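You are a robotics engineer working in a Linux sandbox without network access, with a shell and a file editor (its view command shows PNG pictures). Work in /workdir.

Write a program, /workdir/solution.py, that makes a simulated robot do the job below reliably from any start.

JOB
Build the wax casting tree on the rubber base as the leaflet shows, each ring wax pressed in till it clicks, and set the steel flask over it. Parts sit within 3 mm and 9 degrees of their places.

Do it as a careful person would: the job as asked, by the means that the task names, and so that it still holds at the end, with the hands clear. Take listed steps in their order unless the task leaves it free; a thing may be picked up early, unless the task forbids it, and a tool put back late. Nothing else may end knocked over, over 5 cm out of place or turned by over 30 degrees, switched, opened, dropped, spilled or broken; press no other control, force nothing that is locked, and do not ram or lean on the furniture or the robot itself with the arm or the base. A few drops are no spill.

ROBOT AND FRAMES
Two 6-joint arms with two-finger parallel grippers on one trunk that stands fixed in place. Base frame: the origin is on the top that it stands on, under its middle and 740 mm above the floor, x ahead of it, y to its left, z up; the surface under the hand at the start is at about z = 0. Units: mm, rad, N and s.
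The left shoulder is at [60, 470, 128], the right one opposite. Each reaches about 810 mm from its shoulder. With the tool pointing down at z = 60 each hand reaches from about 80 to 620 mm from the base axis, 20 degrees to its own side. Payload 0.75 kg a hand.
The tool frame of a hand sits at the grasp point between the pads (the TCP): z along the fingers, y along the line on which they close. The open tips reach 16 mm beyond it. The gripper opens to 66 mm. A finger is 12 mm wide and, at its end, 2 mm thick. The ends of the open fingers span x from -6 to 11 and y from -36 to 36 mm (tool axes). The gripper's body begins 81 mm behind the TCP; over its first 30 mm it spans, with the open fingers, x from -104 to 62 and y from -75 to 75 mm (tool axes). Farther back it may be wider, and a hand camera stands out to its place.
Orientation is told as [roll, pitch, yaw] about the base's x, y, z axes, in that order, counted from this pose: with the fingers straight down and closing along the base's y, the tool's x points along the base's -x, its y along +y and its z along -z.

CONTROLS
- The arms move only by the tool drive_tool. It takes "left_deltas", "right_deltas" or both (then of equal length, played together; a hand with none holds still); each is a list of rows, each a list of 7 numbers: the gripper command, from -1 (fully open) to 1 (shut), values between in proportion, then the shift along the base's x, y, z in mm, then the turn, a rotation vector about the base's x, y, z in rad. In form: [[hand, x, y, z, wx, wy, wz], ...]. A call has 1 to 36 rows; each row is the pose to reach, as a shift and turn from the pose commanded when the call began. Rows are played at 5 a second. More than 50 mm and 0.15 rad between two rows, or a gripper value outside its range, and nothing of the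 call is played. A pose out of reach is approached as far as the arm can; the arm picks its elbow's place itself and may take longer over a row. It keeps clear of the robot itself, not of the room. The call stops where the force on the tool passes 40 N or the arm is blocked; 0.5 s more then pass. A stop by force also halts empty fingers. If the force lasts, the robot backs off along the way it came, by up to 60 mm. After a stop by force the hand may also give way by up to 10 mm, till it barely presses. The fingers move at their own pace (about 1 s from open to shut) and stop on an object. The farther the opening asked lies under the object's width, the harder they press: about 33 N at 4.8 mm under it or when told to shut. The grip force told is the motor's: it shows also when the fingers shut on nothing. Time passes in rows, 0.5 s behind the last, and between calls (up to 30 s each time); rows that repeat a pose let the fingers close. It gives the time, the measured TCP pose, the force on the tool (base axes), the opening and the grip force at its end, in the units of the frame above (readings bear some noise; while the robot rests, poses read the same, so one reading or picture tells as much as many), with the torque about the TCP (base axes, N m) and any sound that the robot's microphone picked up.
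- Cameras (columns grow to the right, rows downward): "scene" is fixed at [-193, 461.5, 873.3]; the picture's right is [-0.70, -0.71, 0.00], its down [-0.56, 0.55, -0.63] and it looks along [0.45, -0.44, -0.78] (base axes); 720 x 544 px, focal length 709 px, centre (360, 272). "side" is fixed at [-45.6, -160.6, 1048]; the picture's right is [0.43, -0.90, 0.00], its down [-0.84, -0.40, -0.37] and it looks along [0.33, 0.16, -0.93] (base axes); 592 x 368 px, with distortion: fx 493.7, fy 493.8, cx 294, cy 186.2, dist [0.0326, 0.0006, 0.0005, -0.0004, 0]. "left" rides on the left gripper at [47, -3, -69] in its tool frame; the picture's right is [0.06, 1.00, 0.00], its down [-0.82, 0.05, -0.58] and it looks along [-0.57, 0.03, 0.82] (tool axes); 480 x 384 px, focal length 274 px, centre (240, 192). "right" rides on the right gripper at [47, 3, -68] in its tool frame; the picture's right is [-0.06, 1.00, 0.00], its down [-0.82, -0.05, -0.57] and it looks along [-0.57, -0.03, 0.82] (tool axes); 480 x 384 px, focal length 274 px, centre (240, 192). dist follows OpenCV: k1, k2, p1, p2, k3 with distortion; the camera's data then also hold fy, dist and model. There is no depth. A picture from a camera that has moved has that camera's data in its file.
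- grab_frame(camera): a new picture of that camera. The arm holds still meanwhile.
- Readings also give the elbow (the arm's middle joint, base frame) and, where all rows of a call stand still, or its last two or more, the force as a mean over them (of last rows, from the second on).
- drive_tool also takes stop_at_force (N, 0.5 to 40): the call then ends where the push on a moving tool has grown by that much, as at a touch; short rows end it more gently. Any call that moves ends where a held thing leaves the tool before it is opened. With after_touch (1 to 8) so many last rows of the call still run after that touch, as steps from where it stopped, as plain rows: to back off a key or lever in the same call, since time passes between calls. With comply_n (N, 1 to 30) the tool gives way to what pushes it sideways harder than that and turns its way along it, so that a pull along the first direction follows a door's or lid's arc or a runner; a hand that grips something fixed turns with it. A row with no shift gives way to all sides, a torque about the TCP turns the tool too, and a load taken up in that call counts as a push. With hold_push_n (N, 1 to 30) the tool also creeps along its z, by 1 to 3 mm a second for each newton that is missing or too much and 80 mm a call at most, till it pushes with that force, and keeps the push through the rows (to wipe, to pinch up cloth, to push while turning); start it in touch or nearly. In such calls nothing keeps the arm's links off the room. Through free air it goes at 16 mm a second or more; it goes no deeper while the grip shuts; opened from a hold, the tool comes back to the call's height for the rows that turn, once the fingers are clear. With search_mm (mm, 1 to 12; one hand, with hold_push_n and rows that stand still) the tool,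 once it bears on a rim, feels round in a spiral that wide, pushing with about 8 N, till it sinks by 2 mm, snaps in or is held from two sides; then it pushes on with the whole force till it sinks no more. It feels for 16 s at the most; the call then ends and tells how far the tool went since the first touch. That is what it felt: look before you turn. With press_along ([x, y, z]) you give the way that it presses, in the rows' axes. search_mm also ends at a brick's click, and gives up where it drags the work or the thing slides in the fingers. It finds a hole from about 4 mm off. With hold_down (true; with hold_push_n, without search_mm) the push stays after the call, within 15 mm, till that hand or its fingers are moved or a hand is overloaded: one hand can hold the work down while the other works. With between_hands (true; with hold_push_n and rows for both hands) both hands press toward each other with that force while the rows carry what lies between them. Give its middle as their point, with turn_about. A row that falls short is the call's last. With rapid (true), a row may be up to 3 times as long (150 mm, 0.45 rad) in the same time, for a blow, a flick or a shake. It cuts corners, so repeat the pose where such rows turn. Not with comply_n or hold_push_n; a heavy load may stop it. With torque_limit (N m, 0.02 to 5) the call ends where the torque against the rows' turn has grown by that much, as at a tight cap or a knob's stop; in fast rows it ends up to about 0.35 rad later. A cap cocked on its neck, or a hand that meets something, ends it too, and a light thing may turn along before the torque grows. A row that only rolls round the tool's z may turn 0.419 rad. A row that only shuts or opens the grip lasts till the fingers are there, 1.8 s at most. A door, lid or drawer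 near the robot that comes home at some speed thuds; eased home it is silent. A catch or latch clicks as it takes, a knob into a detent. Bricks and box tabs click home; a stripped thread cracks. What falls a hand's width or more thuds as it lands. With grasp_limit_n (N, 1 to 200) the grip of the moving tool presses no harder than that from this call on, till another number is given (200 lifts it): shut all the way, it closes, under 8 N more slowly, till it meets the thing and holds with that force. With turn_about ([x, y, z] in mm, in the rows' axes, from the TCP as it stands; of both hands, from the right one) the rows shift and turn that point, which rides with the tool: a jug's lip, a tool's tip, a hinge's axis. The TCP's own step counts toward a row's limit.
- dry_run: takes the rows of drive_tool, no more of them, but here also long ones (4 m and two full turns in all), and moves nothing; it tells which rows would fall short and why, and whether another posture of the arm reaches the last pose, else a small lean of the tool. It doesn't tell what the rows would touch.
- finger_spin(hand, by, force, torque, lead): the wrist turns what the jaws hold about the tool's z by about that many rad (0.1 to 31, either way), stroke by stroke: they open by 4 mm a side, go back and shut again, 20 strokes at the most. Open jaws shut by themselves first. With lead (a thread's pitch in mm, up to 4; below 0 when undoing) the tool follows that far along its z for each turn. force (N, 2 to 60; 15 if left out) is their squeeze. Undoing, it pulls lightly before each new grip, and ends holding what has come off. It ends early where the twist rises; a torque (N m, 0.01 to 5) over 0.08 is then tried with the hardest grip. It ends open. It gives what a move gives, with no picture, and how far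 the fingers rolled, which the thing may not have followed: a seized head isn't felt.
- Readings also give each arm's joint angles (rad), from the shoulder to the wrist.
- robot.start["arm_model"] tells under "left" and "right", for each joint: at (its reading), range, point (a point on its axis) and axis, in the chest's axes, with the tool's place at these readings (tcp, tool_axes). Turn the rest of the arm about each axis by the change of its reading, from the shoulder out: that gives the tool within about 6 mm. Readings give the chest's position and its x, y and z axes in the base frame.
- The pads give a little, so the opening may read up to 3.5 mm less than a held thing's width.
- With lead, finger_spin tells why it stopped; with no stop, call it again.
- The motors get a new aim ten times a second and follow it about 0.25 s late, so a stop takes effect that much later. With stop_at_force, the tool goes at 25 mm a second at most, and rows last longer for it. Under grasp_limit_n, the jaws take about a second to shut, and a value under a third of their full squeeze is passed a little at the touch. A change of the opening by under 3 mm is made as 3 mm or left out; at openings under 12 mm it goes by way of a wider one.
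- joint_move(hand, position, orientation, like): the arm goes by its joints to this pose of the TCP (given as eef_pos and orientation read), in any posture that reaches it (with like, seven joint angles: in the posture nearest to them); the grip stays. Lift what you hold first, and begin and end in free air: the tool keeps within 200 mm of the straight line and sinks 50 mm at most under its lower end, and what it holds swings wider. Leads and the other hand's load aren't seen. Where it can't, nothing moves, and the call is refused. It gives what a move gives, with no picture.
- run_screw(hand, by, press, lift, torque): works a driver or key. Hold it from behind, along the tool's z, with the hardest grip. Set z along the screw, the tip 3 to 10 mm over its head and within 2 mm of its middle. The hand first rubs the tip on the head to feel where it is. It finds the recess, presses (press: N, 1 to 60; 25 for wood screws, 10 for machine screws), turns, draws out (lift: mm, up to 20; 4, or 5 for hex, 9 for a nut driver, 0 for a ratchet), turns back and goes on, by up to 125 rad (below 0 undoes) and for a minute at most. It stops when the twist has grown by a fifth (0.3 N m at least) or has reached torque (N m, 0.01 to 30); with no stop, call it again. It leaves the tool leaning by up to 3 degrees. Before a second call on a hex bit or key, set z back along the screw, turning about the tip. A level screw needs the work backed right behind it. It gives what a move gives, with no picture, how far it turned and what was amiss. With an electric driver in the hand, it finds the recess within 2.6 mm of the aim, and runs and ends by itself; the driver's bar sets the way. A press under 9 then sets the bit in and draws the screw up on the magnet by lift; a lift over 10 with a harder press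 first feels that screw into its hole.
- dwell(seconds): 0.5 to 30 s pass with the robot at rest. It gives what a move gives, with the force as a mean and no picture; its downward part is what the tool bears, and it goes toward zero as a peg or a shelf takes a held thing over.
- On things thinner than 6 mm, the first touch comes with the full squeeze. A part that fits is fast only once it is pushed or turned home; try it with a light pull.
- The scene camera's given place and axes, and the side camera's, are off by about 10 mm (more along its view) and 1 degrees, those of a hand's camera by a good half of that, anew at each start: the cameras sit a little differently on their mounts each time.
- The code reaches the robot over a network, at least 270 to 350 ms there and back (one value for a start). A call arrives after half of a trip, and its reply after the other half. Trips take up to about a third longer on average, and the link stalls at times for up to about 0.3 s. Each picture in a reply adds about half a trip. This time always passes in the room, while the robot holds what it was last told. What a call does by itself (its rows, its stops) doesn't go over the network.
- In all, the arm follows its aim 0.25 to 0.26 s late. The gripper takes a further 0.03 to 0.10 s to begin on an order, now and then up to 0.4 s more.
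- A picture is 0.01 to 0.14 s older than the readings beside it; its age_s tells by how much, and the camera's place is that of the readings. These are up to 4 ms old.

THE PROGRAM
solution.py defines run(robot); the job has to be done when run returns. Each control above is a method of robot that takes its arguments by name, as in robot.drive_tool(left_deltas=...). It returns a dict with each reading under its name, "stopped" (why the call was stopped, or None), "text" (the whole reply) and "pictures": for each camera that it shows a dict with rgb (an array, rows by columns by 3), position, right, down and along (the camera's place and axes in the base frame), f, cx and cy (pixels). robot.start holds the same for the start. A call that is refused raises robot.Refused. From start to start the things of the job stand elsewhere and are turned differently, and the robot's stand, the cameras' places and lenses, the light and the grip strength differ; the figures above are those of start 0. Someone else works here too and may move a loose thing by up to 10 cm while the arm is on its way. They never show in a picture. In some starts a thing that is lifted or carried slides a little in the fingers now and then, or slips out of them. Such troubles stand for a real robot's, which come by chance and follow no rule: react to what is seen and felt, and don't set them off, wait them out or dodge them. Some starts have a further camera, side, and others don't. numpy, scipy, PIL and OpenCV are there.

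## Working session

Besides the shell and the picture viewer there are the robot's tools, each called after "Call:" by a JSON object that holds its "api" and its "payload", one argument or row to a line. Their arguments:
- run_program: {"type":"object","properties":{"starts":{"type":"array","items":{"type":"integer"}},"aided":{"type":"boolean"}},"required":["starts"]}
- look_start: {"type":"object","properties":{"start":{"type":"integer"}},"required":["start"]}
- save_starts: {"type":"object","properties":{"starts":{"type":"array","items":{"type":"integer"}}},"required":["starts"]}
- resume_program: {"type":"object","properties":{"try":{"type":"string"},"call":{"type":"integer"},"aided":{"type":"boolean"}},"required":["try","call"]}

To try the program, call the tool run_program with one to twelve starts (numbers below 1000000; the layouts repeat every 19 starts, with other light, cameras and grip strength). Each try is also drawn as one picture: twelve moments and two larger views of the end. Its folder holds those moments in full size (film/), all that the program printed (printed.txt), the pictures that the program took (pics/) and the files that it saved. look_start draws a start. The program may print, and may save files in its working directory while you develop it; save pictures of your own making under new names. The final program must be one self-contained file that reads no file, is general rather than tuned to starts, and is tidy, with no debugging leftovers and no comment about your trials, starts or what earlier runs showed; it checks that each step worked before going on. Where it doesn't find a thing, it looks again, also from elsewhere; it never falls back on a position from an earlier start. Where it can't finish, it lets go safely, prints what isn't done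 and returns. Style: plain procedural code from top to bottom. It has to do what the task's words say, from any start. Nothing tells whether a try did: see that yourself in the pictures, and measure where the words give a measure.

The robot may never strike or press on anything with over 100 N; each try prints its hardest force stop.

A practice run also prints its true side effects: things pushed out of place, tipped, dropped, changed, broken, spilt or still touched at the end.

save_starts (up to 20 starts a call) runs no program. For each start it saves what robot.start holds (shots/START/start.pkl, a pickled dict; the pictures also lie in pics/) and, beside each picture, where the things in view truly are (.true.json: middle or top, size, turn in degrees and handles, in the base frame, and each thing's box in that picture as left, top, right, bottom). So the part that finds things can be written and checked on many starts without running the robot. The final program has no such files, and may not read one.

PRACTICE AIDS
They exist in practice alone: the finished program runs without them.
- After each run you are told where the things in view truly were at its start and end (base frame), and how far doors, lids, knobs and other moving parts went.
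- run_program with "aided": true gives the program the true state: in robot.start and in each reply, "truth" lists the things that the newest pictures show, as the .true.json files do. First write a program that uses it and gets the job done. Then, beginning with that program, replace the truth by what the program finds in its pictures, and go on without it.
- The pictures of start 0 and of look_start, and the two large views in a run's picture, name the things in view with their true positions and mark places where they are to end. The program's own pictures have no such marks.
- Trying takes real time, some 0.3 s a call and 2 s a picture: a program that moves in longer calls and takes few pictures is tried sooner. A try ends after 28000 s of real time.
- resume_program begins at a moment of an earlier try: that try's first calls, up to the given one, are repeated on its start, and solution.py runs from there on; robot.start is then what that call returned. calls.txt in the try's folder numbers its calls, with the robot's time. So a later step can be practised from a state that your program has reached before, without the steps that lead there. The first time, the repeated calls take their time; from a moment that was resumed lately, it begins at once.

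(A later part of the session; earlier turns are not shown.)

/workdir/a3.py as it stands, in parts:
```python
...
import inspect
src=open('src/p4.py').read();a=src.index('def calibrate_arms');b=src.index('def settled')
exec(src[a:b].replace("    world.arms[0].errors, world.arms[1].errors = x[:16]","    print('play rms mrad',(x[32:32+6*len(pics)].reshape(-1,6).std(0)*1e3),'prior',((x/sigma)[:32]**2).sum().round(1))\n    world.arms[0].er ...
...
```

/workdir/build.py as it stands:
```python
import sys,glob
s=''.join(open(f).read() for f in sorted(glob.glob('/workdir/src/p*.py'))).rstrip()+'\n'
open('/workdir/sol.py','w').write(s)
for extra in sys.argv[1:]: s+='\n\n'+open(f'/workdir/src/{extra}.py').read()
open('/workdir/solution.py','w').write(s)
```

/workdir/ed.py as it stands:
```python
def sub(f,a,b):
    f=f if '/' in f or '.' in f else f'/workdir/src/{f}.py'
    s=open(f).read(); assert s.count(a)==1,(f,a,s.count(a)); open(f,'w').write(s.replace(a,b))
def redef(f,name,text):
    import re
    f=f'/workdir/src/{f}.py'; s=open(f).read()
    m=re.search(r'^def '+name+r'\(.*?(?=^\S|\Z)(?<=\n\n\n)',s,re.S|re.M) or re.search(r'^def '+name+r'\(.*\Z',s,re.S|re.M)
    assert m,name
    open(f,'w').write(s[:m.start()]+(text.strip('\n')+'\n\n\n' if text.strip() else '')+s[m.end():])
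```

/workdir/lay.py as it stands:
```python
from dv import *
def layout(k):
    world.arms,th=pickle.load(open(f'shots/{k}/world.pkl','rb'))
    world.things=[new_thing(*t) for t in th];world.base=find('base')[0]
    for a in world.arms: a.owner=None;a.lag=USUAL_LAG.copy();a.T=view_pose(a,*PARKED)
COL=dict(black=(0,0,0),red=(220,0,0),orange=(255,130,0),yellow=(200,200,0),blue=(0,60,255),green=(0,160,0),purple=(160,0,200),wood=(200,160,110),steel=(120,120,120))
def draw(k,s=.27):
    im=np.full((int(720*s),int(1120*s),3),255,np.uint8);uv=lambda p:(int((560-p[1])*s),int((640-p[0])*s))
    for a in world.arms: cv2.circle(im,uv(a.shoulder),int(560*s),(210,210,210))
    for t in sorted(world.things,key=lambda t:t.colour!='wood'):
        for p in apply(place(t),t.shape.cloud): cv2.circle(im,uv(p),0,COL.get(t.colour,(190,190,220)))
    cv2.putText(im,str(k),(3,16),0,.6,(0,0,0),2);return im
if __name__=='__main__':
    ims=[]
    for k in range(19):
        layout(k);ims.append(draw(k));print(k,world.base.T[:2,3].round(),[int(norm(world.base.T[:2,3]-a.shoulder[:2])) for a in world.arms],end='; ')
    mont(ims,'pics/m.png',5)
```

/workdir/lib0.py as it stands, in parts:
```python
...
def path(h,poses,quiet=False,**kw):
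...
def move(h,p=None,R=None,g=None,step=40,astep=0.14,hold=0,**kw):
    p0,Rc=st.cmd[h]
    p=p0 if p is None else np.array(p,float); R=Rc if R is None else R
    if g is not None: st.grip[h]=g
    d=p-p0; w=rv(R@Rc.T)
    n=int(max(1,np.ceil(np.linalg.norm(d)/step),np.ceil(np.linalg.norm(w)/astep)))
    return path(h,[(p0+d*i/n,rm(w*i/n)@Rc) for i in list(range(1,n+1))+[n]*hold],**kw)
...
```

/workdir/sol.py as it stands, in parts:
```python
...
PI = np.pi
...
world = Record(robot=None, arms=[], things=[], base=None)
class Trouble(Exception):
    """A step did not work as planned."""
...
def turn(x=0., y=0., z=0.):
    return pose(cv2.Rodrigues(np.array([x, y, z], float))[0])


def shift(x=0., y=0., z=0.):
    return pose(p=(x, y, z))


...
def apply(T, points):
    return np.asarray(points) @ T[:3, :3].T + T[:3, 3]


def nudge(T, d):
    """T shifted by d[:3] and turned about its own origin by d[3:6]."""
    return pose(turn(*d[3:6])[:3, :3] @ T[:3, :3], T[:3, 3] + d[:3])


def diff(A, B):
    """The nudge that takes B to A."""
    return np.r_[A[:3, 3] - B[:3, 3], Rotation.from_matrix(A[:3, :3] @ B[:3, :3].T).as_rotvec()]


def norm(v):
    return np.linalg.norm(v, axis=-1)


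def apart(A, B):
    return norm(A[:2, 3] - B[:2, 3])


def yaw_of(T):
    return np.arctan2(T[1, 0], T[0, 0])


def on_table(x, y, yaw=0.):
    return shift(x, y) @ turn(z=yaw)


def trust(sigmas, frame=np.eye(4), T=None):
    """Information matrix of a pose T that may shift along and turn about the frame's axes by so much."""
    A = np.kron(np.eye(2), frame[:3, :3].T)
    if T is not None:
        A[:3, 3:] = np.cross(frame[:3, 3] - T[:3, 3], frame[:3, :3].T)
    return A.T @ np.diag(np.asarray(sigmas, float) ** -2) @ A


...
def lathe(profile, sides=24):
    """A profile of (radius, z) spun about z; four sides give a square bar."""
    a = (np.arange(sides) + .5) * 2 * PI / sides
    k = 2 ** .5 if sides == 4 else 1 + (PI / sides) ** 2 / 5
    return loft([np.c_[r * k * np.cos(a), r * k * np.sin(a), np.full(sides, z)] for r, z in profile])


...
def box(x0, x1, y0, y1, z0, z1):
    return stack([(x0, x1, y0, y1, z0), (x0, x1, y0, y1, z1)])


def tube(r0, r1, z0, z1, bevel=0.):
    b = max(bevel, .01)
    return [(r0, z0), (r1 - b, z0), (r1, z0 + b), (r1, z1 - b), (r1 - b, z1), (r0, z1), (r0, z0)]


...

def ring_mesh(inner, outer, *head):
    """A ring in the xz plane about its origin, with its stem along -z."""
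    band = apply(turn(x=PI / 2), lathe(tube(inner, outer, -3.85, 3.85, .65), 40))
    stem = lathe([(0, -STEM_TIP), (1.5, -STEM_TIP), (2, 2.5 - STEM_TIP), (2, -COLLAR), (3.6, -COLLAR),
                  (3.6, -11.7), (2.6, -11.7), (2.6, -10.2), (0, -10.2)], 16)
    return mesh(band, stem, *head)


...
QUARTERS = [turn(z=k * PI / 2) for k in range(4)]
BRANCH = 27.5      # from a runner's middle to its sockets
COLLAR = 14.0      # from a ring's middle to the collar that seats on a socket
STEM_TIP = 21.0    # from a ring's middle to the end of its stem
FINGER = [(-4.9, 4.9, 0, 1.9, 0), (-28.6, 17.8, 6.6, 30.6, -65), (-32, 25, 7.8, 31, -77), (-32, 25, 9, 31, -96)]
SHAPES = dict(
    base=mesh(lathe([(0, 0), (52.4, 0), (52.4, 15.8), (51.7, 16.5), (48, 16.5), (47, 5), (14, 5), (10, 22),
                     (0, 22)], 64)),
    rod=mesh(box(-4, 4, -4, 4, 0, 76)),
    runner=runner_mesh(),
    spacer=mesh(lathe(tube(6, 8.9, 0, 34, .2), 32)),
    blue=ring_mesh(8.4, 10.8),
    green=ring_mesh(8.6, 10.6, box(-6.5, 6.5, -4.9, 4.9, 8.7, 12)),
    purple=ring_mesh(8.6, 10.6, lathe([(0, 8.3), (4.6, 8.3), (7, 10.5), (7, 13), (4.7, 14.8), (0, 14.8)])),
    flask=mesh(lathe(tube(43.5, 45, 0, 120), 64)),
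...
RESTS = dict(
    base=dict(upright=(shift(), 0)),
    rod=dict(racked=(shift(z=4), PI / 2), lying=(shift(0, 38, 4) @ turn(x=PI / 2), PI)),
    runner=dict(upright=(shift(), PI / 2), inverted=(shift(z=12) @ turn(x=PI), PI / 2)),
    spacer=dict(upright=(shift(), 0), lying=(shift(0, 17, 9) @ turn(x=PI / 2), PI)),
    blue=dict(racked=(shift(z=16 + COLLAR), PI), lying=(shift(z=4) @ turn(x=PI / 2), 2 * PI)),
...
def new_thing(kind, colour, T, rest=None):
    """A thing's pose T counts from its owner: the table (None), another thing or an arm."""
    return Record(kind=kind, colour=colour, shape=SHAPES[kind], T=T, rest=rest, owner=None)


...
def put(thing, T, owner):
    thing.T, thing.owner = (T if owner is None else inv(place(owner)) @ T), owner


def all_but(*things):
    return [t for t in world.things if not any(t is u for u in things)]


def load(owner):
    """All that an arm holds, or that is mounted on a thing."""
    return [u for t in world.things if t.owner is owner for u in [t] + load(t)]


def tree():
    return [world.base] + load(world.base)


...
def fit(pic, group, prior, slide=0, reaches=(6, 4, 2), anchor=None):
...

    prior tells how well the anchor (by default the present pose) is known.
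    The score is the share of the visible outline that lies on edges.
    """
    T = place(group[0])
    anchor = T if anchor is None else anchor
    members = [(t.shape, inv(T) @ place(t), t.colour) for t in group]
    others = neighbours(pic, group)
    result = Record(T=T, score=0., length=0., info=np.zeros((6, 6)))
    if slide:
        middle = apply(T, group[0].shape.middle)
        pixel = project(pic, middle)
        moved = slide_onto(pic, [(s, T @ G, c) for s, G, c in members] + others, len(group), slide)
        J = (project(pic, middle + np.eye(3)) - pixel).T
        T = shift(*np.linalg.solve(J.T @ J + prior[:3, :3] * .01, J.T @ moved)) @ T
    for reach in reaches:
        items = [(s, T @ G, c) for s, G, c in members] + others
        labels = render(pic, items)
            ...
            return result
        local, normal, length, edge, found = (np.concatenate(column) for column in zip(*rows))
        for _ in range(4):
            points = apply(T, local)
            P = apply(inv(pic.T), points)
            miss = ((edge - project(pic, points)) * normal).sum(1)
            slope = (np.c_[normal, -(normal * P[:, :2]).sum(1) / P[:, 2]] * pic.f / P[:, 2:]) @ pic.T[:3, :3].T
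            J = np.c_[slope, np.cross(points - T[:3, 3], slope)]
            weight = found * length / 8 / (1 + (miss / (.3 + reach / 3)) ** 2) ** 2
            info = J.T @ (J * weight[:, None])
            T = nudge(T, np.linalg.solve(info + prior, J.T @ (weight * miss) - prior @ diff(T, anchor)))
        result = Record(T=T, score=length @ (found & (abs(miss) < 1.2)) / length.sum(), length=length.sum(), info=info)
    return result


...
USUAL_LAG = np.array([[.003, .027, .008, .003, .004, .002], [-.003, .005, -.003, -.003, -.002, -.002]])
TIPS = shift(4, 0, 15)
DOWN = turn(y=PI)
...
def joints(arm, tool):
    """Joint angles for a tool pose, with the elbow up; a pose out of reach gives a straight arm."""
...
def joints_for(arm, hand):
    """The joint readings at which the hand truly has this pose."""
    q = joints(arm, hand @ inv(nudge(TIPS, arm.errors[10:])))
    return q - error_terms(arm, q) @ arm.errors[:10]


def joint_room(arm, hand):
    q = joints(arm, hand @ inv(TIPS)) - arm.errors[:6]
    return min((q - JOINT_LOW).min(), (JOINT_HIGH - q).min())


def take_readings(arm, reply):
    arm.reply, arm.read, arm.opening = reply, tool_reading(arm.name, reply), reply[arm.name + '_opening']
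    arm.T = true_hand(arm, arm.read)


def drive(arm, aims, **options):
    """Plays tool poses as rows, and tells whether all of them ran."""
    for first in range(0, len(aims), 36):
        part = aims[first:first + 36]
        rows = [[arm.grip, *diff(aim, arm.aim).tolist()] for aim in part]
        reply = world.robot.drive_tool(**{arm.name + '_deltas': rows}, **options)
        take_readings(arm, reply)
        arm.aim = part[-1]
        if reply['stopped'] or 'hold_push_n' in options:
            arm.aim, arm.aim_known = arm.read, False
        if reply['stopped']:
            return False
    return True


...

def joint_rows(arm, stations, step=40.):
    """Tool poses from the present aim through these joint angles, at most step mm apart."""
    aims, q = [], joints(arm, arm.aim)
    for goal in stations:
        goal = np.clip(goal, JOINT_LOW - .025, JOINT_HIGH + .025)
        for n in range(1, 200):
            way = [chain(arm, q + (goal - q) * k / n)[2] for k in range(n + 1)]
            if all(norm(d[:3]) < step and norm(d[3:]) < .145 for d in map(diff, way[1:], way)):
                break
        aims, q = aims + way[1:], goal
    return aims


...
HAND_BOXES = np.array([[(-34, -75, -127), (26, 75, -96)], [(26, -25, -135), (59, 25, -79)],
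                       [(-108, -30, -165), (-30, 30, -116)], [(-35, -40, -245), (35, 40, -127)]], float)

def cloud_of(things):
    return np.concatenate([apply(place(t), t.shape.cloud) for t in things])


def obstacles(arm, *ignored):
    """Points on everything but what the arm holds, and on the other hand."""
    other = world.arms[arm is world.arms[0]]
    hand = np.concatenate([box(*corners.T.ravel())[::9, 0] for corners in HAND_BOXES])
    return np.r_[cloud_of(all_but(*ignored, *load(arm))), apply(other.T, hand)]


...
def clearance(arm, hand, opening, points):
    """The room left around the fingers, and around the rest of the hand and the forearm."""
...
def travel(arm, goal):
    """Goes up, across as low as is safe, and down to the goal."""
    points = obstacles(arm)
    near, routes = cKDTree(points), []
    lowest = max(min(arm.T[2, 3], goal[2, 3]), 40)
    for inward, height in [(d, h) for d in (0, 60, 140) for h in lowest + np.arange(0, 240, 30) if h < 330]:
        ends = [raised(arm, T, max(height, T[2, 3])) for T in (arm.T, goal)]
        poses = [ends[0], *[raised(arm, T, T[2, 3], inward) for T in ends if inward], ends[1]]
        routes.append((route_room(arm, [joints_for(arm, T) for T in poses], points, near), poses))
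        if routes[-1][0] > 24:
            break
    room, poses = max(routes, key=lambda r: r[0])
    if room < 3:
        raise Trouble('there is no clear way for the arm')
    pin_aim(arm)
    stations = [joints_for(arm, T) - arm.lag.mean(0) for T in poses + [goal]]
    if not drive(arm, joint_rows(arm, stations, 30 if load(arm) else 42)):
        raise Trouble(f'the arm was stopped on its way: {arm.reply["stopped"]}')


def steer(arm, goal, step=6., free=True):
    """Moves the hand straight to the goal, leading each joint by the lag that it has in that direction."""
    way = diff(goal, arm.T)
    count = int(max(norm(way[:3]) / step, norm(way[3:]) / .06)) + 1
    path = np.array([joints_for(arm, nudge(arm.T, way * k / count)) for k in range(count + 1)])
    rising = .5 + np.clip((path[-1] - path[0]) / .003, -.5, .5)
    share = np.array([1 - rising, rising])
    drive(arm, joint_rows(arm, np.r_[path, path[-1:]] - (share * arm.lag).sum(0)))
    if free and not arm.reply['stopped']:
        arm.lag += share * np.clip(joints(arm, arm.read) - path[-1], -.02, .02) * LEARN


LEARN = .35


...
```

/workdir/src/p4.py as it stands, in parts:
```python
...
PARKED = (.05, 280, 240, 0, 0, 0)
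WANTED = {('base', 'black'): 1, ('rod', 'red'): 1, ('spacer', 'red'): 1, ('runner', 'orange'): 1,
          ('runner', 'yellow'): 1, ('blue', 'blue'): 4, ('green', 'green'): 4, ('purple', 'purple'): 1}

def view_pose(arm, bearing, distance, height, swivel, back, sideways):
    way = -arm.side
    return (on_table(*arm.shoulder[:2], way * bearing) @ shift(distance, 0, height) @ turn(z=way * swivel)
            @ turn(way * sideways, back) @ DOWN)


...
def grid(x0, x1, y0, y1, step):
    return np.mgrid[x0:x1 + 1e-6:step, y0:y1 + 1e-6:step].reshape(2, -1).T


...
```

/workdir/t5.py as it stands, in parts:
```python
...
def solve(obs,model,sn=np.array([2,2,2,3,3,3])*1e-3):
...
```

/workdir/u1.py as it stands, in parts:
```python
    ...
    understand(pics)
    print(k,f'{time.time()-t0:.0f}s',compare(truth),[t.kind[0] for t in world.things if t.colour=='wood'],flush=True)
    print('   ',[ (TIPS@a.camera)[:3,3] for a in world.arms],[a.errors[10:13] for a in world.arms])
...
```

View /workdir/pics/m.png

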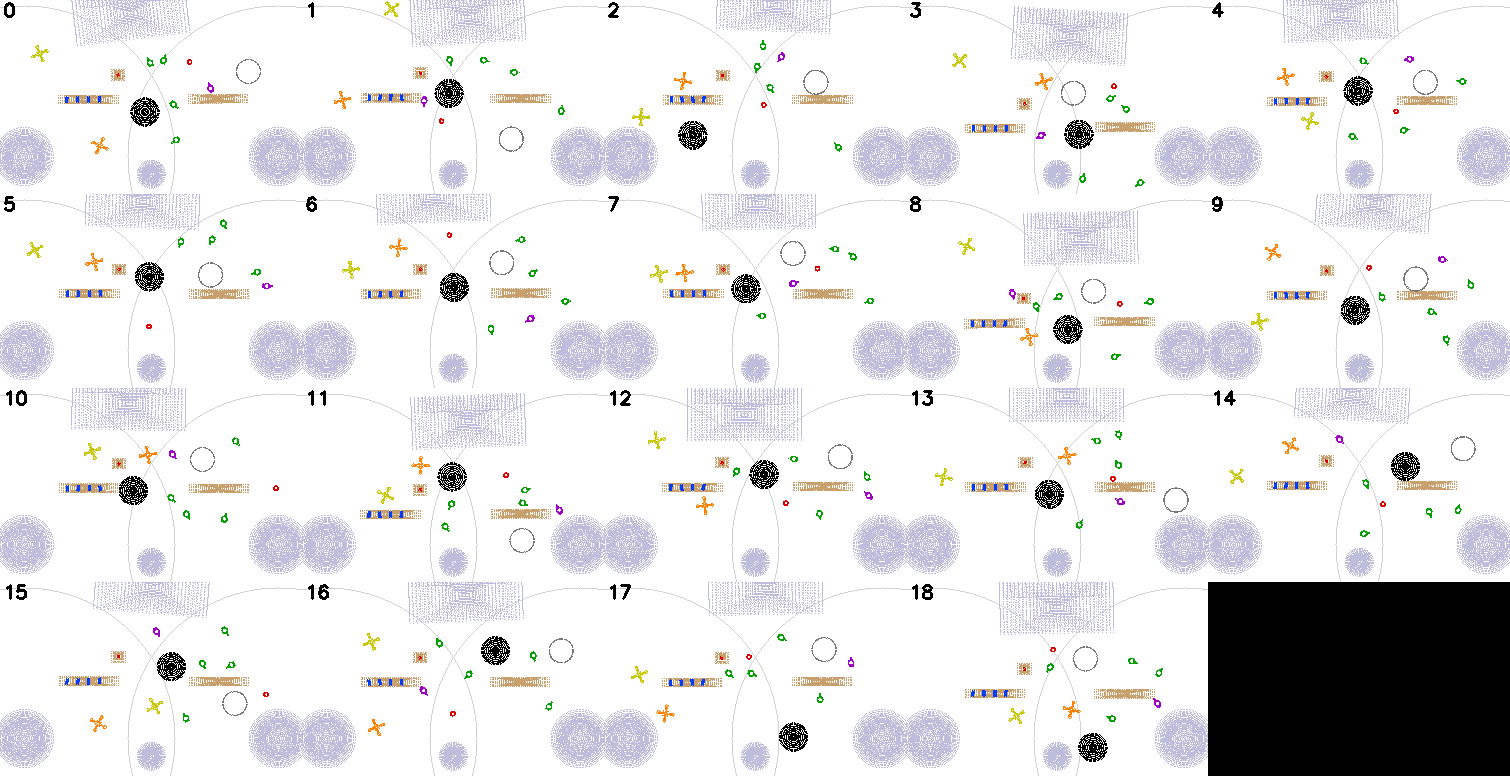

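```bash
cd /workdir && cp -r src src_ctx2 && python3 - <<'EOF'
from ed import *
# ---- shapes
sub('p1','''def ring_mesh(inner, outer, *head):
    """A ring in the xz plane about its origin, with its stem along -z."""
    band = apply(turn(x=PI / 2), lathe(tube(inner, outer, -3.85, 3.85, .65), 40))''','''def ring_mesh(*head):
    """A ring in the xz plane about its origin, with its stem along -z."""
    band = apply(turn(x=PI / 2), lathe(tube(8.5, 10.52, -3.55, 3.55, .5), 40))''')
sub('p1',"ring_mesh(8.4, 10.8)","ring_mesh()")
sub('p1',"ring_mesh(8.6, 10.6, box","ring_mesh(box")
sub('p1',"ring_mesh(8.6, 10.6, lathe","ring_mesh(lathe")
sub('p1',"COLLAR = 14.0 ","COLLAR = 13.7 ")
sub('p1',"STEM_TIP = 21.0 ","STEM_TIP = 20.7 ")
sub('p1',"""    return Record(kind=kind, colour=colour, shape=SHAPES[kind], T=T, rest=rest, owner=None)""","""    return Record(kind=kind, colour=colour, shape=SHAPES[kind], T=T, rest=rest, owner=None, seat=None)""")
sub('p1','''def trust(''','''def upright(T):
    return shift(*T[:3, 3]) @ turn(z=yaw_of(T))


def trust(''')
sub('p1','''def load(owner):''','''def loose(kind, colour):
    return [t for t in world.things if (t.kind, t.colour) == (kind, colour) and t.owner is None]


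def load(owner):''')
# ---- edge bias in fit
sub('p2',"""    result = Record(T=T, score=0., length=0., info=np.zeros((6, 6)))
""","""    result, blur = Record(T=T, score=0., length=0., info=np.zeros((6, 6))), 0.
""")
sub('p2',"""            weight = found * length / 8 / (1 + (miss / (.3 + reach / 3)) ** 2) ** 2
            info = J.T @ (J * weight[:, None])
            T = nudge(T, np.linalg.solve(info + prior, J.T @ (weight * miss) - prior @ diff(T, anchor)))
""","""            weight = found * length / 8 / (1 + ((miss - blur) / (.3 + reach / 3)) ** 2) ** 2
            share = weight / (weight.sum() + 16)  # blur moves all edges in or out alike
            blur, gain = share @ miss, (J - share @ J).T * weight
            info = gain @ J
            T = nudge(T, np.linalg.solve(info + prior, gain @ miss - prior @ diff(T, anchor)))
""")
sub('p3',"TIPS = shift","STIFFNESS = np.array([43, 265, 227, 10, 37, 10]) * 1e3\nTIPS = shift")
sub('p4',"WANTED = {('base', 'black'): 1, ('rod', 'red'): 1, ('spacer', 'red'): 1, ('runner', 'orange'): 1,\n          ('runner', 'yellow'): 1, ('blue', 'blue'): 4, ('green', 'green'): 4, ('purple', 'purple'): 1}",
 "WANTED = {('base', 'black'): 1, ('flask', 'steel'): 1, ('rod', 'red'): 1, ('spacer', 'red'): 1,\n          ('runner', 'orange'): 1, ('runner', 'yellow'): 1,\n          ('blue', 'blue'): 4, ('green', 'green'): 4, ('purple', 'purple'): 1}")
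sub('p5',"""    drive(arm, joint_rows(arm, np.r_[path, path[-1:]] - (share * arm.lag).sum(0)))
    if free and not arm.reply['stopped']:
        arm.lag += share * np.clip(joints(arm, arm.read) - path[-1], -.02, .02) * LEARN


LEARN = .35
""","""    move(arm, np.r_[path, path[-1:]] - (share * arm.lag).sum(0))
    if free:
        arm.lag += .35 * share * np.clip(joints(arm, arm.read) - path[-1], -.02, .02)


def settle_at(arm, goal, tolerance=1., tries=3):
    for _ in range(tries):
        steer(arm, goal)
        if norm(diff(arm.T, goal) * [1, 1, .6, 30, 30, 30]) < tolerance:
            break


def park(arm):
    if norm(arm.T[:3, 3] - view_pose(arm, *PARKED)[:3, 3]) > 40:
        travel(arm, view_pose(arm, *PARKED))
""")
sub('p5',"""    stations = [joints_for(arm, T) - arm.lag.mean(0) for T in poses + [goal]]
    if not drive(arm, joint_rows(arm, stations, 30 if load(arm) else 42)):
        raise Trouble(f'the arm was stopped on its way: {arm.reply["stopped"]}')
""","""    move(arm, [joints_for(arm, T) - arm.lag.mean(0) for T in poses + [goal]], 30 if load(arm) else 42)
""")
sub('p5',"""    other = world.arms[arm is world.arms[0]]
    hand = np.concatenate([box(*corners.T.ravel())[::9, 0] for corners in HAND_BOXES])
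    return np.r_[cloud_of(all_but(*ignored, *load(arm))), apply(other.T, hand)]""","""    hand = np.concatenate([box(*corners.T.ravel())[::9, 0] for corners in HAND_BOXES])
    return np.r_[cloud_of(all_but(*ignored, *load(arm))), apply(other(arm).T, hand)]""")
sub('p5',"def cloud_of(",'''def other(arm):
    return world.arms[arm is world.arms[0]]


def cloud_of(''')
redef('p3','drive','''def drive(arm, aims, **options):
    """Plays tool poses as rows."""
    for first in range(0, len(aims), 36):
        part = aims[first:first + 36]
        rows = [[arm.grip, *diff(aim, arm.aim).tolist()] for aim in part]
        take_readings(arm, world.robot.drive_tool(**{arm.name + '_deltas': rows}, **options))
        arm.aim = part[-1]
        if arm.reply['stopped']:
            arm.aim, arm.aim_known = arm.read, False
            raise Trouble(f'the {arm.name} arm was stopped: {arm.reply["stopped"]}')''')
sub('p3','''def joint_rows(arm, stations, step=40.):
    """Tool poses from the present aim through these joint angles, at most step mm apart."""''','''def move(arm, stations, step=40.):
    """Drives from the present aim through these joint angles, by at most step mm a row."""''')
sub('p3',"        aims, q = aims + way[1:], goal\n    return aims","        aims, q = aims + way[1:], goal\n    drive(arm, aims)")
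import re
s=open('src/p4.py').read()
s=re.sub(r'drive\(arm, joint_rows\(arm, (.*)\)\)\n',r'move(arm, \1)\n',s);open('src/p4.py','w').write(s)
EOF
cat > src/p6.py <<'EOF'
# ---------------------------------------------------------------- planning

TILTS = (0, .25, -.25, .5, -.5)
ROUND = np.arange(12) * PI / 6
RINGS = ('blue', 'green', 'purple')
# The turns after which each kind of thing is the same as before.
SYMMETRIES = dict(rod=QUARTERS, runner=QUARTERS, flask=[turn(z=a) for a in ROUND],
                  spacer=[turn(z=a) @ flip for a in ROUND for flip in (shift(), shift(z=34) @ turn(x=PI))],
                  **{kind: QUARTERS[::2] for kind in RINGS})
# How far above its seat each kind of thing starts to go in or on.
ENTRY = dict(rod=16, runner=60, spacer=48, flask=110, blue=7, green=7, purple=7)


def fan(point, yaws, tilts, width, depth=0., cost=0.):
    """Grasps about a point of a thing: the hand's pose in the thing's frame, the width, and a price."""
    return [Record(T=point @ turn(z=yaw) @ turn(y=tilt) @ DOWN @ shift(z=depth), width=width, cost=cost)
            for yaw in yaws for tilt in tilts]


def grasps(kind):
    """A thing that lies flat is taken at half a right angle, so that the opposite lean stands it up."""
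    square, across, steep = ROUND[::3], ROUND[3::6], (1.25, PI / 2, 1.9)
    if kind == 'rod':
        return (fan(shift(z=33), square, TILTS, 8.) + fan(shift(z=33), square, [.785], 8., -1)
                + fan(shift(z=38), square, steep, 8., 1.5))
    if kind == 'runner':
        return [g for tilt in TILTS for g in fan(shift(z=7.5 + 4 * abs(tilt)), square, [tilt], 16.5)]
    if kind == 'spacer':
        return [g for end in SYMMETRIES[kind][:2] for g in fan(end @ shift(z=26), ROUND, TILTS + (.785,), 17.8, 3)
                ] + fan(shift(z=17), ROUND, [PI / 2], 17.8, 4)
    if kind == 'flask':
        return [g for bearing in ROUND for g in fan(turn(z=bearing) @ shift(0, 44.2, 102), (0, PI), TILTS, 1.5)]
    found = fan(shift(z=-3.7), across, TILTS + (.65, .785), 21.3) + fan(shift(z=-3), across, [.95], 21.3, .6)
    for roll in (0, .4, -.4):
        found += fan(turn(y=roll), across, steep, 21.3, 1.4, 5 * abs(roll))
        found += fan(turn(y=roll) @ shift(z=3), across, [2.15], 21.3, .6, 5 * abs(roll))
        found += fan(turn(y=roll + PI), across, steep, 21.3, 1.4, 5 * abs(roll))
        found += fan(turn(y=roll + PI) @ shift(z=-3.7), across, [.785], 21.3, 0, 5 * abs(roll))
    return found + (fan(shift(z=7), (0, PI), TILTS, 7.4, 2.5) if kind == 'blue' else [])


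def pose_cost(arm, hand, opening, points, rise):
    """How awkward a pose of the hand is; infinite where it is out of reach or would touch something."""
    lean = np.arccos(np.clip(-hand[2, 2], -1, 1))
    if lean > 1 or abs(hand[2, 1]) > .2 or hand[2, 3] < 4.9 * abs(hand[2, 0]):
        return np.inf
    room = min(joint_room(arm, hand), joint_room(arm, shift(z=rise) @ hand))
    if room < .03:
        return np.inf
    by_fingers, by_body = clearance(arm, hand, opening, points)
    if by_fingers < 1 or by_body < 10:
        return np.inf
    return .4 / room + 8 / by_fingers + 40 / by_body + 5 * lean - hand[2, 0]


def options(thing, poses, margin, rise):
    """The ways in which an arm can hold a thing at one of the poses, the least awkward first."""
    points, found = cloud_of(all_but(thing)), []
    for grasp in grasps(thing.kind):
        for arm in world.arms:
            cost, k = min((pose_cost(arm, T @ grasp.T, grasp.width + margin, points, rise), k)
                          for k, T in enumerate(poses))
            if cost < np.inf:
                found.append(Record(cost=cost + grasp.cost, arm=arm, grasp=grasp, thing=thing, goal=poses[k]))
    return sorted(found, key=lambda way: way.cost)


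def free_spots(thing, *ends):
    """Spots of the table with room for a thing, those nearest to the given poses first."""
    spots = grid(20, 480, -400, 400, 20)
    room = cKDTree(cloud_of(all_but(thing))[:, :2]).query(spots)[0] - min(thing.shape.radius, 46)
    detour = sum(norm(spots - T[:2, 3]) ** 2 for T in ends) ** .5 + 4 * np.maximum(45 - room, 0)
    return spots[room > 16][np.argsort(detour[room > 16])]


def resting_poses(kind, spot):
    for rest, (lie, _) in RESTS[kind].items():
        if rest == 'upright' or rest == 'lying' and kind != 'spacer':
            yield from ((rest, on_table(*spot, yaw) @ lie) for yaw in ROUND)


def best_way(ways, T, points):
    """Of these ways to hold a thing, the one that suits the pose T best, with the cost of both."""
    return min(((w.cost + pose_cost(w.arm, T @ w.grasp.T, w.grasp.width + 12, points, 35), w) for w in ways),
               key=lambda pair: pair[0])


def plan_relay(takes, mounts):
    """Where to set a thing down so that it can be taken again, by either arm, in a way that mounts it."""
    thing, plans = takes[0].thing, []
    points, reach = cloud_of(all_but(thing)), 560 + 44 * (thing.kind == 'flask')
    spots = [spot for spot in free_spots(thing, thing.T, world.base.T)
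             if all(any(norm(spot - w.arm.shoulder[:2]) < reach for w in ways) for ways in (takes, mounts))]
    for spot in spots[:12] + spots[12:200:8]:
        for rest, T in resting_poses(thing.kind, spot):
            later = best_way(mounts[:40], T, points)[0]
            if later < min((plan.cost for plan in plans), default=np.inf):
                cost, way = best_way(takes[:40], T, points)
                if cost < np.inf:
                    plans.append(Record(**{**vars(way), 'cost': cost + later, 'goal': T, 'rest': rest}))
    return plans


def plan_move(things, seat):
    """The best next move that brings one of these things to the seat, or else nearer to it."""
    plans = []
    for thing in things:
        takes = options(thing, [thing.T], 12, 35)
        mounts = options(thing, [seat @ S for S in SYMMETRIES[thing.kind]], 5, ENTRY[thing.kind] + 10)
        for take in takes:
            plans += [Record(**{**vars(mount), 'cost': take.cost + mount.cost, 'rest': None}) for mount in mounts
                      if mount.arm is take.arm and np.array_equal(mount.grasp.T, take.grasp.T)]
        if takes and mounts:
            thing.ways = takes, mounts
    for thing in things:
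        ways = vars(thing).pop('ways', None)
        if ways and min((plan.cost for plan in plans), default=np.inf) > ways[0][0].cost + ways[1][0].cost + 12:
            plans += plan_relay(*ways)
    if not plans:
        raise Trouble(f'neither arm can bring the {things[0].kind} to its place')
    return min(plans, key=lambda plan: plan.cost)


EOF
python3 - <<'EOF'
from ed import *
sub('p1',"    base=dict(upright=(shift(), 0)),\n","    base=dict(upright=(shift(), 0)),\n    flask=dict(upright=(shift(), 0)),\n")
EOF
cat > pl.py <<'EOF'
from lay import *
import json
def sim(k):
    layout(k);base=world.base;t0=time.time()
    tr=[t for t in json.load(open(f'shots/{k}/pics/000_scene.true.json')) if 'base' in t['name']]
    if tr: base.T=on_table(*base.T[:2,3],np.radians(tr[0]['yaw']))
    def axis_cost(Q):
        t=new_thing('green','green',shift())
        return sum(min([w.cost for w in options(t,[base.T@Q@shift(*d,94)@S for S in QUARTERS[::2]],5,17) if w.grasp.T[2,2]>-.75],default=99) for d in((0,27),(0,-27),(27,0),(-27,0)))
    c=[axis_cost(Q) for Q in QUARTERS[:2]];base.T=base.T@QUARTERS[np.argmin(c)];out=[f'ax{c[0]:.0f}/{c[1]:.0f}']
    steps=[('rod','red',shift(z=6)),('runner','orange',shift(z=22))]+[('blue','blue',shift(*apply(Q,[BRANCH,0,34+COLLAR]))) for Q in QUARTERS]+[('spacer','red',shift(z=34)),('runner','yellow',shift(z=68))]+[('green','green',shift(*apply(Q,[BRANCH,0,80+COLLAR]))) for Q in QUARTERS]+[('purple','purple',shift(z=82+COLLAR)),('flask','steel',shift(z=5))]
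    for kind,col,seat in steps:
        s=kind[:2].upper()+':'
        for i in range(4):
            try: p=plan_move(loose(kind,col),base.T@seat)
            except Trouble: s+='FAIL';t=loose(kind,col)[0];put(t,base.T@seat,base);break
            lean=np.arccos(-(p.goal@p.grasp.T)[2,2].clip(-1,1))
            s+=f'{p.arm.name[0]}{p.cost:.0f}'+('>' if p.rest else f'/{lean:.1f}'.replace('0.','.').replace('/.0',''))
            if p.rest: p.thing.T=p.goal;p.thing.rest=p.rest
            else: put(p.thing,base.T@seat,base);break
        out.append(s)
    print(k,f'{time.time()-t0:.0f}s',' '.join(out),flush=True)
for k in sys.argv[1:]: sim(int(k))
EOF
python3 build.py; export OMP_NUM_THREADS=1 OPENBLAS_NUM_THREADS=1; (python3 pl.py 0 1 2 3 4 5 6 7 8 9 > /tmp/a.txt 2>&1 &  python3 pl.py 10 11 12 13 14 15 16 17 18 > /tmp/b.txt 2>&1; wait); cat /tmp/a.txt /tmp/b.txt
```

```text
Traceback (most recent call last):
  File "/workdir/pl.py", line 23, in <module>
    for k in sys.argv[1:]: sim(int(k))
                           ~~~^^^^^^^^
  File "/workdir/pl.py", line 5, in sim
    tr=[t for t in json.load(open(f'shots/{k}/pics/000_scene.true.json')) if 'base' in t['name']]
                                                                                       ~^^^^^^^^
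TypeError: string indices must be integers, not 'str'
Traceback (most recent call last):
  File "/workdir/pl.py", line 23, in <module>
    for k in sys.argv[1:]: sim(int(k))
                           ~~~^^^^^^^^
  File "/workdir/pl.py", line 5, in sim
    tr=[t for t in json.load(open(f'shots/{k}/pics/000_scene.true.json')) if 'base' in t['name']]
                                                                                       ~^^^^^^^^
TypeError: string indices must be integers, not 'str'
```

```bash
cd /workdir && sed -i "s/000_scene.true.json')) if/000_scene.true.json'))['things'] if/" pl.py; cat > pla.sh <<'EOF'
export OMP_NUM_THREADS=1 OPENBLAS_NUM_THREADS=1; (python3 pl.py 0 1 2 3 4 5 6 7 8 9 > /tmp/a.txt 2>&1 &  python3 pl.py 10 11 12 13 14 15 16 17 18 > /tmp/b.txt 2>&1; wait); cat /tmp/a.txt /tmp/b.txt
EOF
bash pla.sh
```

```text
0 18s ax20/20 RO:l4 RU:l4 BL:l4 BL:l4 BL:l4 BL:l4 SP:r4 RU:l4 GR:l12/.9 GR:l14/.9 GR:r12/.9 GR:r18>r12/.9 PU:FAIL FL:r4
1 34s ax19/21 RO:l4 RU:l5 BL:l4 BL:l4 BL:l4 BL:l4 SP:l4 RU:l7/.3 GR:r12/.9 GR:FAIL GR:r16>r12/.9 GR:r16>r12/.8 PU:FAIL FL:r4
2 60s ax19/22 RO:l4 RU:l5 BL:l4 BL:l4 BL:l4 BL:l4 SP:l4 RU:l6 GR:l13/.9 GR:l14/.9 GR:l16>l12/.9 GR:r16>l11/.9 PU:FAIL FL:r6>l4
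3 59s ax114/22 RO:l4 RU:l8/.3 BL:l4 BL:l5 BL:l5 BL:l9/.3 SP:r4 RU:l7/.3 GR:r17>r13/.9 GR:FAIL GR:r15>r12/.9 GR:r21>r11/.9 PU:FAIL FL:r4
4 12s ax19/27 RO:l4 RU:l5 BL:l4 BL:l4 BL:l4 BL:l4 SP:r4 RU:l4 GR:r12/.9 GR:l12/.9 GR:FAIL GR:FAIL PU:FAIL FL:r4
5 42s ax20/21 RO:l4 RU:l5 BL:l5 BL:l4 BL:l4 BL:l4 SP:l4 RU:l5 GR:r16>l12/.9 GR:r17>l12/.9 GR:r20>r16/.6 GR:r21>r16/.6 PU:FAIL FL:r6/.3
6 33s ax24/19 RO:l4 RU:l5 BL:l4 BL:l4 BL:l4 BL:l4 SP:l7/.3 RU:l4 GR:r12/.9 GR:r13/.9 GR:r25>r21/.6 GR:FAIL PU:FAIL FL:r4
7 18s ax19/22 RO:l4 RU:l4 BL:l4 BL:l4 BL:l4 BL:l4 SP:r6 RU:l4 GR:r12/.9 GR:r13/.8 GR:FAIL GR:r21>l17/.6 PU:FAIL FL:r6/.3
8 51s ax396/24 RO:l4 RU:l5 BL:l5 BL:l5 BL:l4 BL:l4 SP:r5 RU:l4 GR:l17>l12/.9 GR:r19/.6 GR:r18>l13/.9 GR:r18>l14/.9 PU:FAIL FL:r4
9 25s ax20/22 RO:l4 RU:l4 BL:l4 BL:l4 BL:l4 BL:l4 SP:r4 RU:l6 GR:r13/.9 GR:r15/.8 GR:r18>l14/.9 GR:FAIL PU:FAIL FL:r4
10 43s ax19/20 RO:l4 RU:l5 BL:l4 BL:l4 BL:l4 BL:l4 SP:r6/.3 RU:l4 GR:l13/.9 GR:r15>l11/.9 GR:r21>l17/.6 GR:r23>l18/.6 PU:FAIL FL:r6/.3
11 18s ax19/19 RO:l4 RU:l5 BL:l4 BL:l4 BL:l4 BL:l5 SP:r4 RU:l5 GR:l12/.9 GR:FAIL GR:r14/.9 GR:r20>r12/.9 PU:FAIL FL:r4
12 20s ax23/19 RO:l4 RU:l6 BL:l7/.3 BL:l7/.3 BL:l4 BL:l4 SP:r4 RU:l6/.3 GR:r13/1.0 GR:FAIL GR:r16/.8 GR:l20>l11/1.0 PU:FAIL FL:r4
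13 52s ax20/19 RO:l4 RU:r5 BL:l4 BL:l4 BL:l4 BL:l4 SP:r5 RU:l4 GR:r12/.9 GR:r21>l17/.6 GR:r15>r11/.9 GR:r17>r11/.9 PU:FAIL FL:r4
14 82s ax125/18 RO:r11/.5 RU:l7>r4 BL:r16/.8 BL:l11/.6 BL:l30>r15/.9 BL:l28>r13/.9 SP:r4 RU:l7>r4 GR:l13/.9 GR:r15>r11/.9 GR:r17>r13/.9 GR:r20>r12/.9 PU:FAIL FL:r4
15 29s ax19/20 RO:l7/.3 RU:l7/.3 BL:l6/.3 BL:l9/.3 BL:l9/.5 BL:l9/.3 SP:r6 RU:r4 GR:r11/.9 GR:r11/.9 GR:r21>r16/.6 GR:FAIL PU:FAIL FL:r4
16 54s ax209/19 RO:r12/.8 RU:l8>r5 BL:r16/.8 BL:r14/.8 BL:FAIL BL:FAIL SP:r4 RU:l7>r4 GR:r12/.9 GR:r13/.9 GR:r22>r19/.6 GR:FAIL PU:FAIL FL:r4
17 50s ax21/19 RO:l9/.5 RU:l11/.5 BL:r16/.8 BL:l9/.3 BL:l29>r14/.9 BL:l15/.5 SP:r6 RU:l7>r4 GR:r12/.9 GR:l13/.9 GR:l16>r11/.9 GR:r15>r11/.9 PU:FAIL FL:r4
18 33s ax20/19 RO:r10/.5 RU:r4 BL:r16/.8 BL:r14/.5 BL:l29>r14/.9 BL:l12/.5 SP:l10/.5 RU:r9/.3 GR:r13/.9 GR:FAIL GR:r15>r11/.9 GR:r16>r11/.9 PU:FAIL FL:r4
```

```bash
cd /workdir && python3 - <<'EOF'
from ed import *
sub('p6',"""    return found + (fan(shift(z=7), (0, PI), TILTS, 7.4, 2.5) if kind == 'blue' else [])""",
"""    height, width = dict(blue=(4.5, 7.4), green=(7, 9.8), purple=(8.5, 14))[kind]
    return found + fan(shift(z=height), (0, PI), TILTS, width)""")
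sub('p6',"    if by_fingers < 1 or by_body < 10:","    if by_fingers < .8 or by_body < 10:")
sub('p6',"8 / by_fingers + 40","16 / (by_fingers + 1) + 40")
sub('p6',"for S in SYMMETRIES[thing.kind]], 5, ENTRY","for S in SYMMETRIES[thing.kind]], 0, ENTRY")
s=open('pl.py').read().replace("COLLAR]))) for Q in QUARTERS]","COLLAR]))) for Q in QUARTERS[::2]+QUARTERS[1::2]]");open('pl.py','w').write(s)
EOF
python3 build.py; bash pla.sh
```

```text
0 37s ax20/20 RO:l5 RU:l6 BL:l5 BL:l5 BL:l5 BL:l5 SP:r6 RU:l6 GR:l14/.9 GR:r13/.9 GR:r19>l15/.9 GR:r20>r13/.9 PU:r21>r15/.9 FL:r5
1 22s ax19/21 RO:l5 RU:l7 BL:l5 BL:l5 BL:l6 BL:l5 SP:l6 RU:l9/.3 GR:r13/.9 GR:r20>l12/.9 GR:FAIL GR:r20>r13/.8 PU:FAIL FL:r5
2 74s ax20/22 RO:l5 RU:l6 BL:l5 BL:l5 BL:l5 BL:l6 SP:l6 RU:l8 GR:l14/.9 GR:l15/.9 GR:l17>l13/.9 GR:r17>l12/.9 PU:r19>l15/.9 FL:r7>l4
3 75s ax114/22 RO:l5 RU:l10/.3 BL:l5 BL:l6 BL:l6 BL:l10/.3 SP:r6 RU:l9/.3 GR:r20>r14/.9 GR:r16>r12/.9 GR:FAIL GR:r22>r12/.9 PU:r22>r15/.9 FL:r4
4 20s ax19/27 RO:l5 RU:l6 BL:l5 BL:l5 BL:l6 BL:l6 SP:r6 RU:l6 GR:r12/.9 GR:l13/.9 GR:l14/.9 GR:FAIL PU:r25>r15/.9 FL:r5
5 38s ax21/21 RO:l5 RU:l6 BL:l6 BL:l5 BL:l6 BL:l6 SP:l6 RU:l7 GR:r18>l13/.9 GR:r20/.8 GR:r18>l13/.9 GR:r23>r17/.6 PU:r20>l15/.9 FL:r6/.3
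6 16s ax24/19 RO:l5 RU:l6 BL:l5 BL:l5 BL:l6 BL:l6 SP:l9/.3 RU:l6 GR:r12/.9 GR:r13/.9 GR:r15/.9 GR:FAIL PU:r16/.9 FL:r5
7 30s ax19/23 RO:l5 RU:l6 BL:l5 BL:l5 BL:l5 BL:l6 SP:r8 RU:l6 GR:r13/.9 GR:r13/.9 GR:r14/.8 GR:l24>l18/.6 PU:FAIL FL:r6/.3
8 74s ax396/24 RO:l5 RU:l7 BL:l6 BL:l5 BL:l6 BL:l6 SP:r7 RU:l6 GR:r20/.6 GR:l19>l13/.9 GR:r23>r19/.6 GR:r21>l15/.8 PU:l25>l15/.9 FL:r4
9 52s ax21/22 RO:l5 RU:l6 BL:l5 BL:l5 BL:l5 BL:l5 SP:r6 RU:l9 GR:r14/.9 GR:r16/.8 GR:r17>r13/.9 GR:FAIL PU:r21>r15/.8 FL:r4
10 34s ax19/20 RO:l5 RU:l7 BL:l5 BL:l5 BL:l5 BL:l5 SP:r8/.3 RU:l6 GR:l14/.9 GR:r15/.8 GR:r16>l12/.9 GR:r24>l19/.6 PU:r22>l15/.9 FL:r7/.3
11 22s ax20/20 RO:l5 RU:l7 BL:l5 BL:l5 BL:l6 BL:l6 SP:r6 RU:l7 GR:l13/.9 GR:r15/.9 GR:FAIL GR:r25>r13/.9 PU:r23>r15/.9 FL:r5
12 24s ax24/19 RO:l5 RU:l8 BL:l10/.3 BL:l5 BL:l8/.3 BL:l6 SP:r5 RU:l8/.3 GR:r14/1.0 GR:r17/.8 GR:FAIL GR:l25>l13/1.0 PU:r19/1.0 FL:r5
13 51s ax21/19 RO:l5 RU:r7 BL:l5 BL:l5 BL:l5 BL:l6 SP:r7 RU:l6 GR:r13/.9 GR:r19>r12/.9 GR:r22>l18/.6 GR:r19>r12/.9 PU:r20>r14/.9 FL:r5
14 112s ax125/19 RO:r12/.5 RU:l9>r6 BL:r16/.6 BL:r18/.8 BL:l13/.6 BL:l30>r14/.9 SP:r5 RU:l9>r6 GR:l13/.9 GR:r16>r12/.9 GR:r17>r12/.9 GR:r21>r13/.9 PU:l19/.9 FL:r4
15 39s ax19/20 RO:l8/.3 RU:l9/.3 BL:l7/.3 BL:l12/.3 BL:l9/.3 BL:l9/.3 SP:r7 RU:r6 GR:r12/.9 GR:r12/.9 GR:r16>r12/.9 GR:FAIL PU:r21>r14/.9 FL:r4
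16 84s ax209/19 RO:r13/.8 RU:l10>r6 BL:r16/.6 BL:r17/.8 BL:l30>r14/.9 BL:FAIL SP:r5 RU:l9>r6 GR:r13/.9 GR:r14/.9 GR:r16>r12/.9 GR:FAIL PU:l19>r15/.9 FL:r4
17 61s ax21/19 RO:l10/.5 RU:l13/.5 BL:r16/.6 BL:l15/.6 BL:l10/.3 BL:l16/.5 SP:r7 RU:l9>r6 GR:r13/.9 GR:l14/.9 GR:r17>l13/.9 GR:l17>r12/.9 PU:r20/.9 FL:r4
18 77s ax20/19 RO:r12/.5 RU:r6 BL:r16/.8 BL:r16/.8 BL:FAIL BL:l12/.5 SP:l12/.5 RU:r11/.3 GR:r13/.9 GR:r16>r12/.9 GR:FAIL GR:r17>r12/.9 PU:r20>r14/.9 FL:r4
```

```bash
cd /workdir && cat >> src/p6.py <<'EOF'
def choose_front():
    """Turns the base's frame by quarters till a leaning hand comes at the tree most easily from its -y side."""
    base, points = world.base, cloud_of(all_but(*tree()))
    hands = [shift(*spot, 90) @ turn(z=-PI / 2) @ turn(y=.85) @ DOWN for spot in SOCKETS + [(0, 0)]]

    def cost(T, arm):
        fetch = np.mean([norm(t.T[:3, 3] - arm.shoulder) for t in loose('green', 'green')] or [0])
        return sum(min(pose_cost(arm, T @ hand, 22, points, 20), 99) for hand in hands) + .02 * fetch

    base.T = min((base.T @ Q for Q in QUARTERS), key=lambda T: min(cost(T, arm) for arm in world.arms))


EOF
python3 - <<'EOF'
from ed import *
sub('p6',"# How far above its seat","SOCKETS = [(0, BRANCH), (BRANCH, 0), (-BRANCH, 0), (0, -BRANCH)]  # from the back to the front\n# How far above its seat")
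s=open('pl.py').read().replace("for Q in QUARTERS[::2]+QUARTERS[1::2]]","for Q in SOCKETS]").replace("*apply(Q,[BRANCH,0,34+COLLAR])","*Q,34+COLLAR").replace("*apply(Q,[BRANCH,0,80+COLLAR])","*Q,80+COLLAR")
a=s.index("    def axis_cost");b=s.index("    steps=")
s=s[:a]+"    choose_front();out=[]\n"+s[b:]
open('pl.py','w').write(s)
EOF
python3 build.py; bash pla.sh
```

```text
Still running in the background as job /tmp/bash_jobs.1000/d0553ba4acf9 (pid 4225).
```

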